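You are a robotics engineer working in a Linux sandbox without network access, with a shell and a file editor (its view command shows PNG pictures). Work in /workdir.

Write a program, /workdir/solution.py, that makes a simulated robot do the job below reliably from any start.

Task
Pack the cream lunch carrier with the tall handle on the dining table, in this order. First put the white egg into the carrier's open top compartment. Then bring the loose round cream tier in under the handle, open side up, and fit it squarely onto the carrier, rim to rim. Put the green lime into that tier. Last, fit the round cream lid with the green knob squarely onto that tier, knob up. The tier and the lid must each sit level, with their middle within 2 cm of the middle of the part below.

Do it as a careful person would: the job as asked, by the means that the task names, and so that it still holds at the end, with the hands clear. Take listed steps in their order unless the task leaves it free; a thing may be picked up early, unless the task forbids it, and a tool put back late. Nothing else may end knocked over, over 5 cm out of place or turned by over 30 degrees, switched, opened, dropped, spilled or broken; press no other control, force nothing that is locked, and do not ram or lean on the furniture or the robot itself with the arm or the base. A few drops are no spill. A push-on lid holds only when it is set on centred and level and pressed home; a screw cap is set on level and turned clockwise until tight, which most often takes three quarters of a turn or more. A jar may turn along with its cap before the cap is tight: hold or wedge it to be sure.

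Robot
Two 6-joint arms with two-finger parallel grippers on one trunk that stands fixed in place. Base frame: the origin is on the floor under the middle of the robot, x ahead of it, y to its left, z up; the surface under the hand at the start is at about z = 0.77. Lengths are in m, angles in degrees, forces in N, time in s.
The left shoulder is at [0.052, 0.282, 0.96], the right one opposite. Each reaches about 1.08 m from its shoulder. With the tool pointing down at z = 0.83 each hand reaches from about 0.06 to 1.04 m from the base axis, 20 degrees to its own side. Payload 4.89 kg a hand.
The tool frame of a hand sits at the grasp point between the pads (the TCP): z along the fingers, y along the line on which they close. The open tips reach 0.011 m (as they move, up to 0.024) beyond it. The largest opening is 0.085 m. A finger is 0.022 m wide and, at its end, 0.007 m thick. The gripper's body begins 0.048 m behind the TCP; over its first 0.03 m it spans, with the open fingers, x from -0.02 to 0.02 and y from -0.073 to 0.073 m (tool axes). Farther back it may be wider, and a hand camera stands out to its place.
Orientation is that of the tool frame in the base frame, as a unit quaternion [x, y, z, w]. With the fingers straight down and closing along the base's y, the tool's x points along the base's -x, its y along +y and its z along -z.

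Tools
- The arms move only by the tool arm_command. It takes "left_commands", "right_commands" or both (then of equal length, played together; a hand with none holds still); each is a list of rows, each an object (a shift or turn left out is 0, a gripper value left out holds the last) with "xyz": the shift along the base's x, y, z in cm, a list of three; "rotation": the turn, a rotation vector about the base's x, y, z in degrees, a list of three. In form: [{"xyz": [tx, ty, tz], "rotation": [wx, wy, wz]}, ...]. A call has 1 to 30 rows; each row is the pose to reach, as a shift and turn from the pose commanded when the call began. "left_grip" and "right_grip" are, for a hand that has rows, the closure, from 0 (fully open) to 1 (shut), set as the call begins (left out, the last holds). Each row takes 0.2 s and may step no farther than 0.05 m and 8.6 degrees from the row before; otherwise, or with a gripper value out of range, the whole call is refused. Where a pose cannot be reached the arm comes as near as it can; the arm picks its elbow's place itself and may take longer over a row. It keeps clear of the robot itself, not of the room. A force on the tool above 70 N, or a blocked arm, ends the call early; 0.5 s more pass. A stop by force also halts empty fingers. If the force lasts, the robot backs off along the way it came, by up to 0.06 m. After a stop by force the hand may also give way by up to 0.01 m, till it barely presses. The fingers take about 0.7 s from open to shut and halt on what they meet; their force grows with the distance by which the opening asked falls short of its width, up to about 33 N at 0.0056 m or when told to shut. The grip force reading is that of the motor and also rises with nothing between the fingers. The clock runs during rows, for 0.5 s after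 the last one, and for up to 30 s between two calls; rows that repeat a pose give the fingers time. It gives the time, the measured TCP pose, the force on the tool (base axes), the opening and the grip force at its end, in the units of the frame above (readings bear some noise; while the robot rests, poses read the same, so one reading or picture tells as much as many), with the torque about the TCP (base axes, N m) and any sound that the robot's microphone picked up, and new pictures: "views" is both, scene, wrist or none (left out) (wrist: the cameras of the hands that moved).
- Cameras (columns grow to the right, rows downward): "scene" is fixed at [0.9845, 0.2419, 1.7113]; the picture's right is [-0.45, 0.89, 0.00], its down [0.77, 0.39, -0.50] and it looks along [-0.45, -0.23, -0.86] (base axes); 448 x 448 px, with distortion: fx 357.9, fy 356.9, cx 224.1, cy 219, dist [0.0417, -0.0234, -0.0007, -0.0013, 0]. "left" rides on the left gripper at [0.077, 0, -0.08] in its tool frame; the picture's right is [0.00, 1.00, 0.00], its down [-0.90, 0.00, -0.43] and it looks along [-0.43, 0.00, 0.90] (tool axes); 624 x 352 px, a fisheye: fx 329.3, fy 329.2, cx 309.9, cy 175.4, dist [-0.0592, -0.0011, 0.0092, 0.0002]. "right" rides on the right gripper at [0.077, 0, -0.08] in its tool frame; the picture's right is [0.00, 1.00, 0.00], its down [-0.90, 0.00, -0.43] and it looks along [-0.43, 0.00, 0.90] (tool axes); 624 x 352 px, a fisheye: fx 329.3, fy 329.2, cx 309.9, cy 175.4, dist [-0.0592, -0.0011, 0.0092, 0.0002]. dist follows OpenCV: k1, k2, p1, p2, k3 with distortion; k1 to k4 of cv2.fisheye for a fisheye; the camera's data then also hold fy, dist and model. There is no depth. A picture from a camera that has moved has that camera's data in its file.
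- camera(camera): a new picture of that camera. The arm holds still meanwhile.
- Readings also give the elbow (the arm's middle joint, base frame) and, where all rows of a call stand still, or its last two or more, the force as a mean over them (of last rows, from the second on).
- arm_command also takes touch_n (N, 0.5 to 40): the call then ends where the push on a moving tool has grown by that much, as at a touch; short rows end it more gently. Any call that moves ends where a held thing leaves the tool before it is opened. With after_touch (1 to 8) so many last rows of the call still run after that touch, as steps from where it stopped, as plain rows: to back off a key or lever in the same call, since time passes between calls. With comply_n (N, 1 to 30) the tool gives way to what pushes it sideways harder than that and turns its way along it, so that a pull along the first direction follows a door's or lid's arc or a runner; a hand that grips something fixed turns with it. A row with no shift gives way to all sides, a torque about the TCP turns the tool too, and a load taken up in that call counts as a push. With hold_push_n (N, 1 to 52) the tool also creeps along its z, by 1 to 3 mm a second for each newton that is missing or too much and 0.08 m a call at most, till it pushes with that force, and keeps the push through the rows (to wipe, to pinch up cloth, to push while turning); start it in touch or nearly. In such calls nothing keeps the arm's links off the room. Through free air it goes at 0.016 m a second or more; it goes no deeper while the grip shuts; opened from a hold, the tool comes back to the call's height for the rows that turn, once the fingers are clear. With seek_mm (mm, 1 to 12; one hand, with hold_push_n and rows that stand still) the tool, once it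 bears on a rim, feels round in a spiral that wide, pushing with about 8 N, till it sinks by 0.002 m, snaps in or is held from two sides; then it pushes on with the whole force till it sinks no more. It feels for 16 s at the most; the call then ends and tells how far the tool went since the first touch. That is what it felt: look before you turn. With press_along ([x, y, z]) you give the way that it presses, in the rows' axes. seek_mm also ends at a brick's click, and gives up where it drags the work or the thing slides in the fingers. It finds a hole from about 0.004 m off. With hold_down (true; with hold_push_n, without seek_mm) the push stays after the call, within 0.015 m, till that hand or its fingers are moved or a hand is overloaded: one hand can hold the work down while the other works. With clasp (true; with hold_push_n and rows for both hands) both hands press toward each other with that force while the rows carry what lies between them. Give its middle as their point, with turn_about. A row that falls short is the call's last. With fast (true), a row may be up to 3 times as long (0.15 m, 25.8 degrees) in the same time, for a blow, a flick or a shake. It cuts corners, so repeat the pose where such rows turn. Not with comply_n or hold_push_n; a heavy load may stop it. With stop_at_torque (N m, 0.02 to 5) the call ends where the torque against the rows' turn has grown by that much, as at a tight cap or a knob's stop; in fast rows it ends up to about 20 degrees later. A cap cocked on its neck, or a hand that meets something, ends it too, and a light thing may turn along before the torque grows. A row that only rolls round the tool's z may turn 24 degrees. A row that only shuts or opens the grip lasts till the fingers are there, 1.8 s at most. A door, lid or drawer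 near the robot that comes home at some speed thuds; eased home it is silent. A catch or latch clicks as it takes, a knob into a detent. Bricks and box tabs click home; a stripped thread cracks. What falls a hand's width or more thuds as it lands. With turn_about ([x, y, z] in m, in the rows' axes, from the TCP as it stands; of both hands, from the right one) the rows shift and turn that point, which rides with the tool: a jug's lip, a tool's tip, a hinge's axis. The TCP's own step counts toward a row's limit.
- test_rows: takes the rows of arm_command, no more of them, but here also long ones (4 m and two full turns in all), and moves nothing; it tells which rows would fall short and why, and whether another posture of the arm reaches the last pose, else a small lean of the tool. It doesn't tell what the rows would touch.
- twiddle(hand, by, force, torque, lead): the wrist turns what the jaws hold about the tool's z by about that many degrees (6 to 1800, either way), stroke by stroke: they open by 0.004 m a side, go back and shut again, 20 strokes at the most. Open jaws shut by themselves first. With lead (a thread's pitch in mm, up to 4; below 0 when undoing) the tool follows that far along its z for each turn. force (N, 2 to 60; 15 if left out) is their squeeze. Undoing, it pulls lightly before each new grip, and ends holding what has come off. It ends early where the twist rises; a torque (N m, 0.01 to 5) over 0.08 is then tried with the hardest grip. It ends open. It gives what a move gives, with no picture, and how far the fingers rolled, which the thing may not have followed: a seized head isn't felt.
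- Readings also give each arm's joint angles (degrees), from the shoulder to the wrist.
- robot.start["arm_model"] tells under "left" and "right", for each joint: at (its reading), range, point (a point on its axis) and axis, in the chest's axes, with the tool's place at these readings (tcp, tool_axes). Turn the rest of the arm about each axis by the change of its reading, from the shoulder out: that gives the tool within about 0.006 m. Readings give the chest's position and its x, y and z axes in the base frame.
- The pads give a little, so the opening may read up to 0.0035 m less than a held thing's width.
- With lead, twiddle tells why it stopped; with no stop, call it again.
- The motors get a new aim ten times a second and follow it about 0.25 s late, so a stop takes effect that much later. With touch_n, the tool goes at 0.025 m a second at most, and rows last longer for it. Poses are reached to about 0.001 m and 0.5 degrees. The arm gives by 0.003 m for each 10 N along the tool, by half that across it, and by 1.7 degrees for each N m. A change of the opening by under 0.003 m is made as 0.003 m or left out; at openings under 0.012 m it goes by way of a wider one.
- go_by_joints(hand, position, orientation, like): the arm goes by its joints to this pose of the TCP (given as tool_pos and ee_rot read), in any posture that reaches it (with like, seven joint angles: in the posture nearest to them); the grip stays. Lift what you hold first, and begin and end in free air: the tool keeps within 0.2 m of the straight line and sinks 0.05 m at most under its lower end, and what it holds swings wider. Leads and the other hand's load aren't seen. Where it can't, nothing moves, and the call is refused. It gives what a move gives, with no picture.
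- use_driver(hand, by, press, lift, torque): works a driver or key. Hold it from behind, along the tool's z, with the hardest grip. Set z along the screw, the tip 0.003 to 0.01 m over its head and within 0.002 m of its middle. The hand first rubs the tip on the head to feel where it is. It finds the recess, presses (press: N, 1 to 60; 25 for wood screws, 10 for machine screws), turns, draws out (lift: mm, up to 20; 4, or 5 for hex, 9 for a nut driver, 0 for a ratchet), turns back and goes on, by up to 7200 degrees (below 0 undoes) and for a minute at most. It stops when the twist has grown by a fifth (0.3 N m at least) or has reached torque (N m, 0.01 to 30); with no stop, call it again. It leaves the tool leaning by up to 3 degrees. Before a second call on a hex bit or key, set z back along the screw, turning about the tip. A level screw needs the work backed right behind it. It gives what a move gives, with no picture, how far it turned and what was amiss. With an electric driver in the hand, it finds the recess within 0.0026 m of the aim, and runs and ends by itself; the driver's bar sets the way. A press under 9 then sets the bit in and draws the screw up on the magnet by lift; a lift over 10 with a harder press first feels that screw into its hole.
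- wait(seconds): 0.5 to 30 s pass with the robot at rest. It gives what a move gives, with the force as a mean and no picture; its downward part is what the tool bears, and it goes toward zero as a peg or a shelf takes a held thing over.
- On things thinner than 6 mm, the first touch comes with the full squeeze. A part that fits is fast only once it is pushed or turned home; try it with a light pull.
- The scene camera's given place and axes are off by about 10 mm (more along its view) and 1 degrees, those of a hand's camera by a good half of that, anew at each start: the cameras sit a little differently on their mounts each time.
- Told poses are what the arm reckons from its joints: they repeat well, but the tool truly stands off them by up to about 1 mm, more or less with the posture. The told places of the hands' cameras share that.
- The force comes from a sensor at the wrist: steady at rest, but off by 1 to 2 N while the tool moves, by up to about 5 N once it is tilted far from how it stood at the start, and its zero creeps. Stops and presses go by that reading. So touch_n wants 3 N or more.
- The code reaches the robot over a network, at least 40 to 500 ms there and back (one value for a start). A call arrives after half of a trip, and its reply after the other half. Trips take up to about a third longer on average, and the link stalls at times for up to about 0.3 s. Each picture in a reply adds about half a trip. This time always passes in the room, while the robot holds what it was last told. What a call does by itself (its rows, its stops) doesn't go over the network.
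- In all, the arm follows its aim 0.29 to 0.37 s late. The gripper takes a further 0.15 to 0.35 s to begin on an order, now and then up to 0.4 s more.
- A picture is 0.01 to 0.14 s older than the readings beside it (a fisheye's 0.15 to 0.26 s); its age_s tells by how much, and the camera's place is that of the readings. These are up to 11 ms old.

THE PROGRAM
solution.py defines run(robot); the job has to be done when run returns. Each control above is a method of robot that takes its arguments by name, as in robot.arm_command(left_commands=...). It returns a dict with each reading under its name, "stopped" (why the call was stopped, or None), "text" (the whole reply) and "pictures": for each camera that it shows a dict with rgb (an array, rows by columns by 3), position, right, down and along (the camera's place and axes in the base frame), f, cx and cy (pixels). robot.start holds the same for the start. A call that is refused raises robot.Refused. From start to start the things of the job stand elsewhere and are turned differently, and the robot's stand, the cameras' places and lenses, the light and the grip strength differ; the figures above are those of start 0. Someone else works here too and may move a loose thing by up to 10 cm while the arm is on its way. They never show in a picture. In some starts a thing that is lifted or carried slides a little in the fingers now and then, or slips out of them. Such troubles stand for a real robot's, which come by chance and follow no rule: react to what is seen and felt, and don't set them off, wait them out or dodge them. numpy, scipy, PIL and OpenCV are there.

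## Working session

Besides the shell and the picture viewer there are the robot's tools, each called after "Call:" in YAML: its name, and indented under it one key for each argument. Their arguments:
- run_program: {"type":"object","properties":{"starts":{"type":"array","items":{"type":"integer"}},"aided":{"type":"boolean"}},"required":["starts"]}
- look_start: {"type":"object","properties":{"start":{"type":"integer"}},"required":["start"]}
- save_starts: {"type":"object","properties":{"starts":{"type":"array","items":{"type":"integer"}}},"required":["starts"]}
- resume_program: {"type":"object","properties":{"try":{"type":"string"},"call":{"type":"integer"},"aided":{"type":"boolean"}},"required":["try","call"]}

Start 0 reads:
time_s: 0.0
left_tool_pos: [0.4976, 0.258, 1.139]
left_ee_rot: [0.001, 1.0, 0.001, 0.001]
left_ft_force: [0.0, 0.0, 0.0]
left_torque: [0.0, 0.0, 0.0]
left_grip_width: 0.0851
left_grasp_force: 0.0
left_joint angles: [3.7, -6.1, 0.0, 96.4, 90.3, 90.1, 3.5]
left_elbow: [0.0139, 0.4159, 1.3832]
right_tool_pos: [0.5868, -0.2394, 1.073]
right_ee_rot: [0.0, 1.0, 0.0, 0.0]
right_ft_force: [0.0, 0.0, 0.0]
right_torque: [0.0, 0.0, 0.0]
right_grip_width: 0.0851
right_grasp_force: 0.1
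right_joint angles: [5.0, 7.3, 0.0, 92.5, 99.8, 90.0, 5.0]
right_elbow: [0.1129, -0.408, 1.3821]
chest position: [0.0, 0.0001, 0.9601]
chest axes: [[1.0, -0.0004, 0.0], [0.0004, 1.0, 0.0], [0.0, 0.0, 1.0]]
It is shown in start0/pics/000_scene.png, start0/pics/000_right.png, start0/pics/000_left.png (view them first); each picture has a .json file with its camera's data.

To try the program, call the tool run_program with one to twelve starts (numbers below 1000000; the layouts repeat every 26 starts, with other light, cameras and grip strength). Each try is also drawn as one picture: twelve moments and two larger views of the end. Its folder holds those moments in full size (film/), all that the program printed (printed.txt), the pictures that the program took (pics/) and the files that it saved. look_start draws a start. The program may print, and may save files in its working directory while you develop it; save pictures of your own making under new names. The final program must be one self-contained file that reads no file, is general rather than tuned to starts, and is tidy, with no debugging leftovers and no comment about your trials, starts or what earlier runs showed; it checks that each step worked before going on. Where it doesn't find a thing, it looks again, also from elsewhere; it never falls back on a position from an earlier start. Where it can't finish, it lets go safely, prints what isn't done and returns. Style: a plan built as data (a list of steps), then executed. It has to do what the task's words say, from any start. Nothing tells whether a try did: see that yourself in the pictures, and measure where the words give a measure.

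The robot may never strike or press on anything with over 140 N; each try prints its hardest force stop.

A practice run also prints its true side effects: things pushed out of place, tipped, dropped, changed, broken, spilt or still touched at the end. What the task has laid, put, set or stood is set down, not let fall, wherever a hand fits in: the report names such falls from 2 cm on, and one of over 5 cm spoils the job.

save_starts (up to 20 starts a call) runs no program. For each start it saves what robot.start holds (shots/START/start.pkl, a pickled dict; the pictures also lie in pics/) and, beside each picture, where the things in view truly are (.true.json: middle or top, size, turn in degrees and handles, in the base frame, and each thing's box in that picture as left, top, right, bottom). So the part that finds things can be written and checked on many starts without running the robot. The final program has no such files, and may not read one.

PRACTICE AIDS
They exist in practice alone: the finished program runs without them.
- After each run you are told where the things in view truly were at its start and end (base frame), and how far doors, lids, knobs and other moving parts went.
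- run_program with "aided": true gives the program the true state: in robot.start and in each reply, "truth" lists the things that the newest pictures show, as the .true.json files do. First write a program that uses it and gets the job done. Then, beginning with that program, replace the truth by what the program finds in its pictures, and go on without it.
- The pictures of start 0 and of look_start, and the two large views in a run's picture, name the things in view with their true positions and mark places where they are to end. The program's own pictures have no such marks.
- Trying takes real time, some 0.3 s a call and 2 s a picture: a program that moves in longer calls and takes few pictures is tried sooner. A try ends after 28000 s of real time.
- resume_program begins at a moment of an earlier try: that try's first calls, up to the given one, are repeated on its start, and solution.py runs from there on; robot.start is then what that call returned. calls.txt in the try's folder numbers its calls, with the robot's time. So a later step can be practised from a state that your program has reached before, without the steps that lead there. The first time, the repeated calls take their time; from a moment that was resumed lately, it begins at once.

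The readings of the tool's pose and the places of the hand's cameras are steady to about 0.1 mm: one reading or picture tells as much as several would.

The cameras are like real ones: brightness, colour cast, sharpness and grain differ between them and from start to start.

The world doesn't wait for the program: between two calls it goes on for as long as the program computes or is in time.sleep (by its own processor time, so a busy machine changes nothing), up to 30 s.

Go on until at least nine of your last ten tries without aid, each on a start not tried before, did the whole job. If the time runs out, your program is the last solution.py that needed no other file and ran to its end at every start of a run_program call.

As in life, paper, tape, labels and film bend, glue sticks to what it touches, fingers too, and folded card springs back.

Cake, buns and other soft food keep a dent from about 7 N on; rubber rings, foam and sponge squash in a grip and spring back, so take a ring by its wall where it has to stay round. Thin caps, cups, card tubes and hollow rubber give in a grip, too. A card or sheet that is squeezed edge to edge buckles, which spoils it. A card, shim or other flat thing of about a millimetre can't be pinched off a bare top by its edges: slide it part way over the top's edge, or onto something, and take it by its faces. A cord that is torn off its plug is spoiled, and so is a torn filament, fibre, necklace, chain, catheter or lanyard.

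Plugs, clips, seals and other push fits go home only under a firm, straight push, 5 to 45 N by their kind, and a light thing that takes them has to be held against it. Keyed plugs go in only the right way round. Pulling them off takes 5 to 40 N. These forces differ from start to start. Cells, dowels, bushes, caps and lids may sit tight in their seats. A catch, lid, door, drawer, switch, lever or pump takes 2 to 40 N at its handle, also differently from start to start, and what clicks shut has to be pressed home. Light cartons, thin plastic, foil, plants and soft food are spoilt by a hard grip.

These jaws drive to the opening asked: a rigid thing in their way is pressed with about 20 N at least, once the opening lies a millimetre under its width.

```bash
cd /workdir; ls -laR . | head -50; cat start0/pics/*.json; nproc; free -g; python3 -c "import cv2, scipy, numpy; print(cv2.__version__, scipy.__version__, numpy.__version__)"
```

```text
.:
total 16
drwxr-xr-x  4 agent agent 4096 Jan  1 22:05 .
drwxr-xr-x 22 root  root  4096 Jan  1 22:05 ..
drwxr-xr-x  2 agent agent 4096 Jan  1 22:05 pics
drwxr-xr-x  3 agent agent 4096 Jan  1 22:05 start0

./pics:
total 8
drwxr-xr-x 2 agent agent 4096 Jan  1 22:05 .
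drwxr-xr-x 4 agent agent 4096 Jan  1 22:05 ..

./start0:
total 12
drwxr-xr-x 3 agent agent 4096 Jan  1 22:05 .
drwxr-xr-x 4 agent agent 4096 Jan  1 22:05 ..
drwxr-xr-x 2 agent agent 4096 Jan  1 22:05 pics

./start0/pics:
total 944
drwxr-xr-x 2 agent agent   4096 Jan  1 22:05 .
drwxr-xr-x 3 agent agent   4096 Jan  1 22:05 ..
-rw-r--r-- 1 agent agent    271 Jan  1  1970 000_left.json
-rw-r--r-- 1 agent agent 328201 Jan  1  1970 000_left.png
-rw-r--r-- 1 agent agent    268 Jan  1  1970 000_right.json
-rw-r--r-- 1 agent agent 276407 Jan  1  1970 000_right.png
-rw-r--r-- 1 agent agent    276 Jan  1  1970 000_scene.json
-rw-r--r-- 1 agent agent 335353 Jan  1  1970 000_scene.png
{"position": [0.4211, 0.259, 1.2176], "right": [0.0021, 1.0, 0.0015], "down": [0.9023, -0.0025, 0.4312], "along": [0.4312, 0.0004, -0.9023], "f": 329.3, "cx": 309.9, "cy": 175.4, "fy": 329.2, "dist": [-0.0592, -0.0011, 0.0092, 0.0002], "model": "fisheye", "age_s": 0.215}{"position": [0.509, -0.239, 1.1518], "right": [-0.0004, 1.0, 0.0006], "down": [0.9026, 0.0, 0.4304], "along": [0.4304, 0.0007, -0.9026], "f": 329.3, "cx": 309.9, "cy": 175.4, "fy": 329.2, "dist": [-0.0592, -0.0011, 0.0092, 0.0002], "model": "fisheye", "age_s": 0.239}{"position": [0.9845, 0.2419, 1.7113], "right": [-0.4501, 0.893, 0.0], "down": [0.7718, 0.389, -0.5031], "along": [-0.4492, -0.2264, -0.8642], "f": 357.9, "cx": 224.1, "cy": 219.0, "fy": 356.9, "dist": [0.0417, -0.0234, -0.0007, -0.0013, 0], "model": "radial", "age_s": 0.096}2
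               total        used        free      shared  buff/cache   available
Mem:               3           0           3           0           0           3
Swap:              0           0           0
4.12.0 1.16.1 2.3.5
```

View /workdir/start0/pics/000_scene.png

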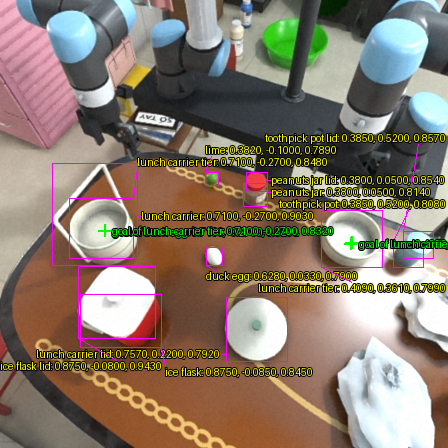

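View /workdir/start0/pics/000_right.png

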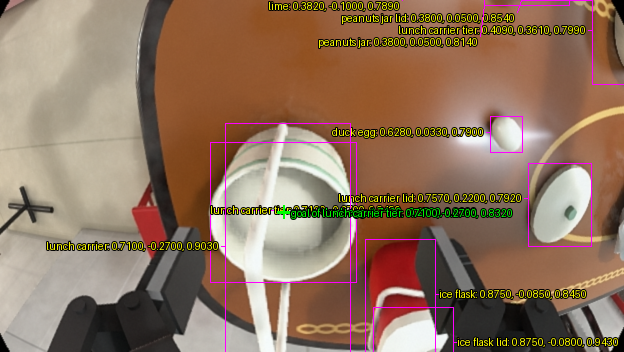

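View /workdir/start0/pics/000_left.png

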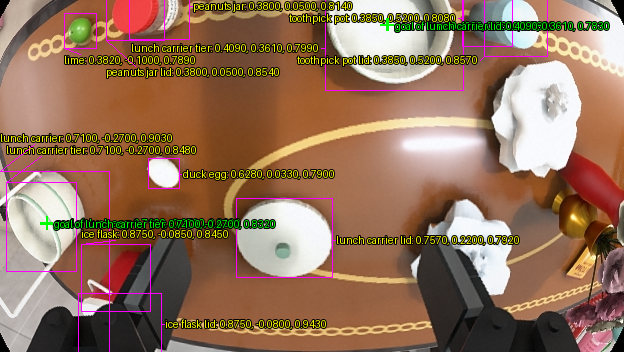

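Call:
save_starts:
  starts: [0,1,2,3,4,5,6,7,8,9,10,11,12,13,14,15,16,17,18,19]

```text
shots/0: start.pkl, pics/000_scene.true.json, pics/000_right.true.json, pics/000_left.true.json
shots/1: start.pkl, pics/000_scene.true.json, pics/000_right.true.json, pics/000_left.true.json
shots/2: start.pkl, pics/000_scene.true.json, pics/000_right.true.json, pics/000_left.true.json
shots/3: start.pkl, pics/000_scene.true.json, pics/000_right.true.json, pics/000_left.true.json
shots/4: start.pkl, pics/000_scene.true.json, pics/000_right.true.json, pics/000_left.true.json
shots/5: start.pkl, pics/000_scene.true.json, pics/000_right.true.json, pics/000_left.true.json
shots/6: start.pkl, pics/000_scene.true.json, pics/000_right.true.json, pics/000_left.true.json
shots/7: start.pkl, pics/000_scene.true.json, pics/000_right.true.json, pics/000_left.true.json
shots/8: start.pkl, pics/000_scene.true.json, pics/000_right.true.json, pics/000_left.true.json
shots/9: start.pkl, pics/000_scene.true.json, pics/000_right.true.json, pics/000_left.true.json
shots/10: start.pkl, pics/000_scene.true.json, pics/000_right.true.json, pics/000_left.true.json
shots/11: start.pkl, pics/000_scene.true.json, pics/000_right.true.json, pics/000_left.true.json
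shots/12: start.pkl, pics/000_scene.true.json, pics/000_right.true.json, pics/000_left.true.json
shots/13: start.pkl, pics/000_scene.true.json, pics/000_right.true.json, pics/000_left.true.json
shots/14: start.pkl, pics/000_scene.true.json, pics/000_right.true.json, pics/000_left.true.json
shots/15: start.pkl, pics/000_scene.true.json, pics/000_right.true.json, pics/000_left.true.json
shots/16: start.pkl, pics/000_scene.true.json, pics/000_right.true.json, pics/000_left.true.json
shots/17: start.pkl, pics/000_scene.true.json, pics/000_right.true.json, pics/000_left.true.json
shots/18: start.pkl, pics/000_scene.true.json, pics/000_right.true.json, pics/000_left.true.json
shots/19: start.pkl, pics/000_scene.true.json, pics/000_right.true.json, pics/000_left.true.json
```

```bash
cd /workdir; ls -R shots/0; for f in shots/0/pics/*.true.json; do echo $f; cat $f; echo; done; python3 -c "
import pickle
d=pickle.load(open('shots/0/start.pkl','rb'))
for k,v in d.items():
    if k=='pictures':
        for c,p in v.items(): print(c,{kk:(vv.shape if kk=='rgb' else vv) for kk,vv in p.items()})
    else: print(k,repr(v))
"
```

```text
shots/0:
pics
start.pkl

shots/0/pics:
000_left.json
000_left.png
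000_left.true.json
000_right.json
000_right.png
000_right.true.json
000_scene.json
000_scene.png
000_scene.true.json
shots/0/pics/000_left.true.json
{"time_s": 0.0, "things": [{"name": "duck egg", "centre": [0.628, 0.033, 0.79], "size": [0.058, 0.042, 0.039], "yaw": -130.0, "tilt": 0, "foot_top_z": [0.77, 0.809], "box": [148, 158, 179, 188]}, {"name": "lunch carrier tier", "top": [0.71, -0.27, 0.829], "size": [0.109, 0.109], "yaw": 180.0}, {"name": "lunch carrier tier", "centre": [0.409, 0.361, 0.799], "size": [0.156, 0.156, 0.059], "yaw": 43.0, "tilt": 0, "foot_top_z": [0.77, 0.829], "box": [325, -45, 463, 90]}, {"name": "lunch carrier tier", "centre": [0.71, -0.27, 0.848], "size": [0.156, 0.156, 0.059], "yaw": 180.0, "tilt": 0, "foot_top_z": [0.819, 0.878], "box": [6, 182, 76, 271]}, {"name": "lime", "centre": [0.382, -0.1, 0.789], "size": [0.043, 0.043, 0.038], "yaw": 168.0, "tilt": 0, "foot_top_z": [0.77, 0.808], "box": [64, 13, 96, 48]}, {"name": "lunch carrier tier", "top": [0.409, 0.361, 0.78], "size": [0.109, 0.109], "yaw": 43.0}, {"name": "lunch carrier lid", "centre": [0.757, 0.22, 0.792], "size": [0.158, 0.158, 0.045], "yaw": -108.0, "tilt": 0, "foot_top_z": [0.77, 0.815], "box": [236, 198, 332, 277]}, {"name": "lunch carrier", "centre": [0.71, -0.27, 0.903], "size": [0.193, 0.156, 0.267], "yaw": 180.0, "tilt": 0, "foot_top_z": [0.77, 1.037], "box": [-41, 171, 109, 357]}, {"name": "ice flask lid", "centre": [0.875, -0.08, 0.943], "size": [0.142, 0.142, 0.045], "yaw": 180.0, "tilt": 0, "foot_top_z": [0.92, 0.965], "box": [78, 293, 161, 358]}, {"name": "peanuts jar lid", "centre": [0.38, 0.05, 0.854], "size": [0.06, 0.059, 0.015], "yaw": 180.0, "tilt": 0, "foot_top_z": [0.846, 0.861], "box": [106, -20, 164, 40]}, {"name": "toothpick pot lid", "centre": [0.385, 0.52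, 0.857], "size": [0.066, 0.066, 0.037], "yaw": 180.0, "tilt": 0, "foot_top_z": [0.839, 0.876], "box": [484, -11, 547, 56]}, {"name": "ice flask", "centre": [0.875, -0.085, 0.845], "size": [0.16, 0.144, 0.15], "yaw": 180.0, "tilt": 0, "foot_top_z": [0.77, 0.92], "box": [81, 244, 150, 311]}, {"name": "peanuts jar", "centre": [0.38, 0.05, 0.814], "size": [0.07, 0.07, 0.088], "yaw": 180.0, "tilt": 0, "foot_top_z": [0.77, 0.858], "box": [129, -24, 189, 39]}, {"name": "toothpick pot", "centre": [0.385, 0.52, 0.808], "size": [0.064, 0.064, 0.075], "yaw": 180.0, "tilt": 0, "foot_top_z": [0.77, 0.845], "box": [462, -10, 512, 46]}]}
shots/0/pics/000_right.true.json
{"time_s": 0.0, "things": [{"name": "duck egg", "centre": [0.628, 0.033, 0.79], "size": [0.058, 0.042, 0.039], "yaw": -130.0, "tilt": 0, "foot_top_z": [0.77, 0.809], "box": [490, 116, 522, 152]}, {"name": "lunch carrier tier", "top": [0.71, -0.27, 0.829], "size": [0.109, 0.109], "yaw": 180.0}, {"name": "lunch carrier tier", "centre": [0.409, 0.361, 0.799], "size": [0.156, 0.156, 0.059], "yaw": 43.0, "tilt": 0, "foot_top_z": [0.77, 0.829], "box": [592, -29, 654, 84]}, {"name": "lunch carrier tier", "centre": [0.71, -0.27, 0.848], "size": [0.156, 0.156, 0.059], "yaw": 180.0, "tilt": 0, "foot_top_z": [0.819, 0.878], "box": [210, 142, 356, 282]}, {"name": "lime", "centre": [0.382, -0.1, 0.789], "size": [0.043, 0.043, 0.038], "yaw": 168.0, "tilt": 0, "foot_top_z": [0.77, 0.808], "box": [406, -83, 452, -42]}, {"name": "lunch carrier tier", "top": [0.409, 0.361, 0.78], "size": [0.109, 0.109], "yaw": 43.0}, {"name": "lunch carrier lid", "centre": [0.757, 0.22, 0.792], "size": [0.158, 0.158, 0.045], "yaw": -108.0, "tilt": 0, "foot_top_z": [0.77, 0.815], "box": [528, 163, 591, 246]}, {"name": "lunch carrier", "centre": [0.71, -0.27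, 0.903], "size": [0.193, 0.156, 0.267], "yaw": 180.0, "tilt": 0, "foot_top_z": [0.77, 1.037], "box": [225, 123, 350, 372]}, {"name": "ice flask lid", "centre": [0.875, -0.08, 0.943], "size": [0.142, 0.142, 0.045], "yaw": 180.0, "tilt": 0, "foot_top_z": [0.92, 0.965], "box": [373, 307, 453, 379]}, {"name": "peanuts jar lid", "centre": [0.38, 0.05, 0.854], "size": [0.06, 0.059, 0.015], "yaw": 180.0, "tilt": 0, "foot_top_z": [0.846, 0.861], "box": [521, -80, 592, 0]}, {"name": "toothpick pot lid", "centre": [0.385, 0.52, 0.857], "size": [0.066, 0.066, 0.037], "yaw": 180.0, "tilt": 0, "foot_top_z": [0.839, 0.876]}, {"name": "ice flask", "centre": [0.875, -0.085, 0.845], "size": [0.16, 0.144, 0.15], "yaw": 180.0, "tilt": 0, "foot_top_z": [0.77, 0.92], "box": [365, 239, 435, 354]}, {"name": "peanuts jar", "centre": [0.38, 0.05, 0.814], "size": [0.07, 0.07, 0.088], "yaw": 180.0, "tilt": 0, "foot_top_z": [0.77, 0.858], "box": [484, -85, 569, 5]}, {"name": "toothpick pot", "centre": [0.385, 0.52, 0.808], "size": [0.064, 0.064, 0.075], "yaw": 180.0, "tilt": 0, "foot_top_z": [0.77, 0.845]}]}
shots/0/pics/000_scene.true.json
{"time_s": 0.0, "things": [{"name": "duck egg", "centre": [0.628, 0.033, 0.79], "size": [0.058, 0.042, 0.039], "yaw": -130.0, "tilt": 0, "foot_top_z": [0.77, 0.809], "box": [206, 247, 222, 265]}, {"name": "lunch carrier tier", "top": [0.71, -0.27, 0.829], "size": [0.109, 0.109], "yaw": 180.0}, {"name": "lunch carrier tier", "centre": [0.409, 0.361, 0.799], "size": [0.156, 0.156, 0.059], "yaw": 43.0, "tilt": 0, "foot_top_z": [0.77, 0.829], "box": [321, 210, 382, 267]}, {"name": "lunch carrier tier", "centre": [0.71, -0.27, 0.848], "size": [0.156, 0.156, 0.059], "yaw": 180.0, "tilt": 0, "foot_top_z": [0.819, 0.878], "box": [69, 198, 133, 258]}, {"name": "lime", "centre":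 [0.382, -0.1, 0.789], "size": [0.043, 0.043, 0.038], "yaw": 168.0, "tilt": 0, "foot_top_z": [0.77, 0.808], "box": [205, 172, 218, 185]}, {"name": "lunch carrier tier", "top": [0.409, 0.361, 0.78], "size": [0.109, 0.109], "yaw": 43.0}, {"name": "lunch carrier lid", "centre": [0.757, 0.22, 0.792], "size": [0.158, 0.158, 0.045], "yaw": -108.0, "tilt": 0, "foot_top_z": [0.77, 0.815], "box": [226, 297, 287, 361]}, {"name": "lunch carrier", "centre": [0.71, -0.27, 0.903], "size": [0.193, 0.156, 0.267], "yaw": 180.0, "tilt": 0, "foot_top_z": [0.77, 1.037], "box": [52, 163, 137, 265]}, {"name": "ice flask lid", "centre": [0.875, -0.08, 0.943], "size": [0.142, 0.142, 0.045], "yaw": 180.0, "tilt": 0, "foot_top_z": [0.92, 0.965], "box": [78, 266, 155, 338]}, {"name": "peanuts jar lid", "centre": [0.38, 0.05, 0.854], "size": [0.06, 0.059, 0.015], "yaw": 180.0, "tilt": 0, "foot_top_z": [0.846, 0.861], "box": [246, 172, 267, 191]}, {"name": "toothpick pot lid", "centre": [0.385, 0.52, 0.857], "size": [0.066, 0.066, 0.037], "yaw": 180.0, "tilt": 0, "foot_top_z": [0.839, 0.876], "box": [403, 231, 433, 258]}, {"name": "ice flask", "centre": [0.875, -0.085, 0.845], "size": [0.16, 0.144, 0.15], "yaw": 180.0, "tilt": 0, "foot_top_z": [0.77, 0.92], "box": [80, 294, 161, 347]}, {"name": "peanuts jar", "centre": [0.38, 0.05, 0.814], "size": [0.07, 0.07, 0.088], "yaw": 180.0, "tilt": 0, "foot_top_z": [0.77, 0.858], "box": [243, 183, 267, 206]}, {"name": "toothpick pot", "centre": [0.385, 0.52, 0.808], "size": [0.064, 0.064, 0.075], "yaw": 180.0, "tilt": 0, "foot_top_z": [0.77, 0.845], "box": [393, 241, 423, 267]}]}
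stopped None
text 'time_s: 0.0\nleft_tool_pos: [0.4976, 0.258, 1.139]\nleft_ee_rot: [0.001, 1.0, 0.001, 0.001]\nleft_ft_force: [0.0, 0.0, 0.0]\nleft_torque: [0.0, 0.0, 0.0]\nleft_grip_width: 0.0851\nleft_grasp_force: 0.0\nleft_joint angles: [3.7, -6.1, 0.0, 96.4, 90.3, 90.1, 3.5]\nleft_elbow: [0.0139, 0.4159, 1.3832]\nright_tool_pos: [0.5868, -0.2394, 1.073]\nright_ee_rot: [0.0, 1.0, 0.0, 0.0]\nright_ft_force: [0.0, 0.0, 0.0]\nright_torque: [0.0, 0.0, 0.0]\nright_grip_width: 0.0851\nright_grasp_force: 0.1\nright_joint angles: [5.0, 7.3, 0.0, 92.5, 99.8, 90.0, 5.0]\nright_elbow: [0.1129, -0.408, 1.3821]\nchest position: [0.0, 0.0001, 0.9601]\nchest axes: [[1.0, -0.0004, 0.0], [0.0004, 1.0, 0.0], [0.0, 0.0, 1.0]]'
time_s 0.0
left_tool_pos [0.4976, 0.258, 1.139]
left_ee_rot [0.001, 1.0, 0.001, 0.001]
left_ft_force [0.0, 0.0, 0.0]
left_torque [0.0, 0.0, 0.0]
left_grip_width 0.0851
left_grasp_force 0.0
left_joint angles [3.7, -6.1, 0.0, 96.4, 90.3, 90.1, 3.5]
left_elbow [0.0139, 0.4159, 1.3832]
right_tool_pos [0.5868, -0.2394, 1.073]
right_ee_rot [0.0, 1.0, 0.0, 0.0]
right_ft_force [0.0, 0.0, 0.0]
right_torque [0.0, 0.0, 0.0]
right_grip_width 0.0851
right_grasp_force 0.1
right_joint angles [5.0, 7.3, 0.0, 92.5, 99.8, 90.0, 5.0]
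right_elbow [0.1129, -0.408, 1.3821]
chest position [0.0, 0.0001, 0.9601]
chest axes [[1.0, -0.0004, 0.0], [0.0004, 1.0, 0.0], [0.0, 0.0, 1.0]]
scene {'position': array([0.9845, 0.2419, 1.7113]), 'right': array([-0.4501,  0.893 ,  0.    ]), 'down': array([ 0.7718,  0.389 , -0.5031]), 'along': array([-0.4492, -0.2264, -0.8642]), 'f': 357.9, 'cx': 224.1, 'cy': 219.0, 'fy': 356.9, 'dist': array([ 0.0417, -0.0234, -0.0007, -0.0013,  0.    ]), 'model': 'radial', 'age_s': 0.096, 'rgb': (448, 448, 3)}
right {'position': array([ 0.509 , -0.239 ,  1.1518]), 'right': array([-4.e-04,  1.e+00,  6.e-04]), 'down': array([0.9026, 0.    , 0.4304]), 'along': array([ 4.304e-01,  7.000e-04, -9.026e-01]), 'f': 329.3, 'cx': 309.9, 'cy': 175.4, 'fy': 329.2, 'dist': array([-0.0592, -0.0011,  0.0092,  0.0002]), 'model': 'fisheye', 'age_s': 0.239, 'rgb': (352, 624, 3)}
left {'position': array([0.4211, 0.259 , 1.2176]), 'right': array([0.0021, 1.    , 0.0015]), 'down': array([ 0.9023, -0.0025,  0.4312]), 'along': array([ 4.312e-01,  4.000e-04, -9.023e-01]), 'f': 329.3, 'cx': 309.9, 'cy': 175.4, 'fy': 329.2, 'dist': array([-0.0592, -0.0011,  0.0092,  0.0002]), 'model': 'fisheye', 'age_s': 0.215, 'rgb': (352, 624, 3)}
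arm_model {'left': {'at': [3.65, -6.12, 0.0, 96.36, 90.29, 90.08, 3.52], 'range': [[-170.0, 170.0], [-95.0, 112.0], [0.0, 0.0], [2.0, 164.0], [-66.0, 273.0], [-170.0, 170.0], [-175.0, 175.0]], 'point': [[0.06, 0.42, 0.0], [0.0512, 0.2823, 0.0], [0.0512, 0.2823, 0.0], [0.0143, 0.4159, 0.4226], [0.4055, 0.3909, 0.4209], [0.3974, 0.2642, 0.4209], [0.4973, 0.258, 0.321]], 'axis': [[0.0, 0.0, -1.0], [0.0637, 0.998, 0.0], [0.0, 0.0, 0.0], [0.0637, 0.998, 0.0], [-0.0637, -0.998, 0.0], [0.998, -0.0637, 0.0009], [-0.001, -0.0013, 1.0]], 'slides': [False, False, False, False, False, False, False], 'tcp': [0.4975, 0.2581, 0.179], 'tool_axes': [[-1.0, 0.0022, -0.001], [0.0022, 1.0, 0.0013], [0.001, 0.0013, -1.0]]}, 'right': {'at': [5.03, 7.32, 0.0, 92.45, 99.79, 89.97, 5.03], 'range': [[-170.0, 170.0], [-95.0, 112.0], [0.0, 0.0], [2.0, 164.0], [-66.0, 273.0], [-170.0, 170.0], [-175.0, 175.0]], 'point': [[0.06, -0.42, 0.0], [0.0479, -0.2825, 0.0], [0.0479, -0.2825, 0.0], [0.1133, -0.4083, 0.4215], [0.4981, -0.3744, 0.355], [0.487, -0.2479, 0.355], [0.5867, -0.2391, 0.2551]], 'axis': [[0.0, 0.0, 1.0], [-0.0876, 0.9962, 0.0], [0.0, 0.0, 0.0], [-0.0876, 0.9962, 0.0], [0.0876, -0.9962, 0.0], [-0.9962, -0.0876, -0.0004], [0.0004, 0.0006, -1.0]], 'slides': [False, False, False, False, False, False, False], 'tcp': [0.5867, -0.239, 0.113], 'tool_axes': [[-1.0, 0.0, -0.0004], [0.0, 1.0, 0.0006], [0.0004, 0.0006, -1.0]]}}
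```

Call:
save_starts:
  starts: [20,21,22,23,24,25,26,27,28,29,30,31,32,33,34,35,36,37,38,39]

```text
shots/20: start.pkl, pics/000_scene.true.json, pics/000_right.true.json, pics/000_left.true.json
shots/21: start.pkl, pics/000_scene.true.json, pics/000_right.true.json, pics/000_left.true.json
shots/22: start.pkl, pics/000_scene.true.json, pics/000_right.true.json, pics/000_left.true.json
shots/23: start.pkl, pics/000_scene.true.json, pics/000_right.true.json, pics/000_left.true.json
shots/24: start.pkl, pics/000_scene.true.json, pics/000_right.true.json, pics/000_left.true.json
shots/25: start.pkl, pics/000_scene.true.json, pics/000_right.true.json, pics/000_left.true.json
shots/26: start.pkl, pics/000_scene.true.json, pics/000_right.true.json, pics/000_left.true.json
shots/27: start.pkl, pics/000_scene.true.json, pics/000_right.true.json, pics/000_left.true.json
shots/28: start.pkl, pics/000_scene.true.json, pics/000_right.true.json, pics/000_left.true.json
shots/29: start.pkl, pics/000_scene.true.json, pics/000_right.true.json, pics/000_left.true.json
shots/30: start.pkl, pics/000_scene.true.json, pics/000_right.true.json, pics/000_left.true.json
shots/31: start.pkl, pics/000_scene.true.json, pics/000_right.true.json, pics/000_left.true.json
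shots/32: start.pkl, pics/000_scene.true.json, pics/000_right.true.json, pics/000_left.true.json
shots/33: start.pkl, pics/000_scene.true.json, pics/000_right.true.json, pics/000_left.true.json
shots/34: start.pkl, pics/000_scene.true.json, pics/000_right.true.json, pics/000_left.true.json
shots/35: start.pkl, pics/000_scene.true.json, pics/000_right.true.json, pics/000_left.true.json
shots/36: start.pkl, pics/000_scene.true.json, pics/000_right.true.json, pics/000_left.true.json
shots/37: start.pkl, pics/000_scene.true.json, pics/000_right.true.json, pics/000_left.true.json
shots/38: start.pkl, pics/000_scene.true.json, pics/000_right.true.json, pics/000_left.true.json
shots/39: start.pkl, pics/000_scene.true.json, pics/000_right.true.json, pics/000_left.true.json
```

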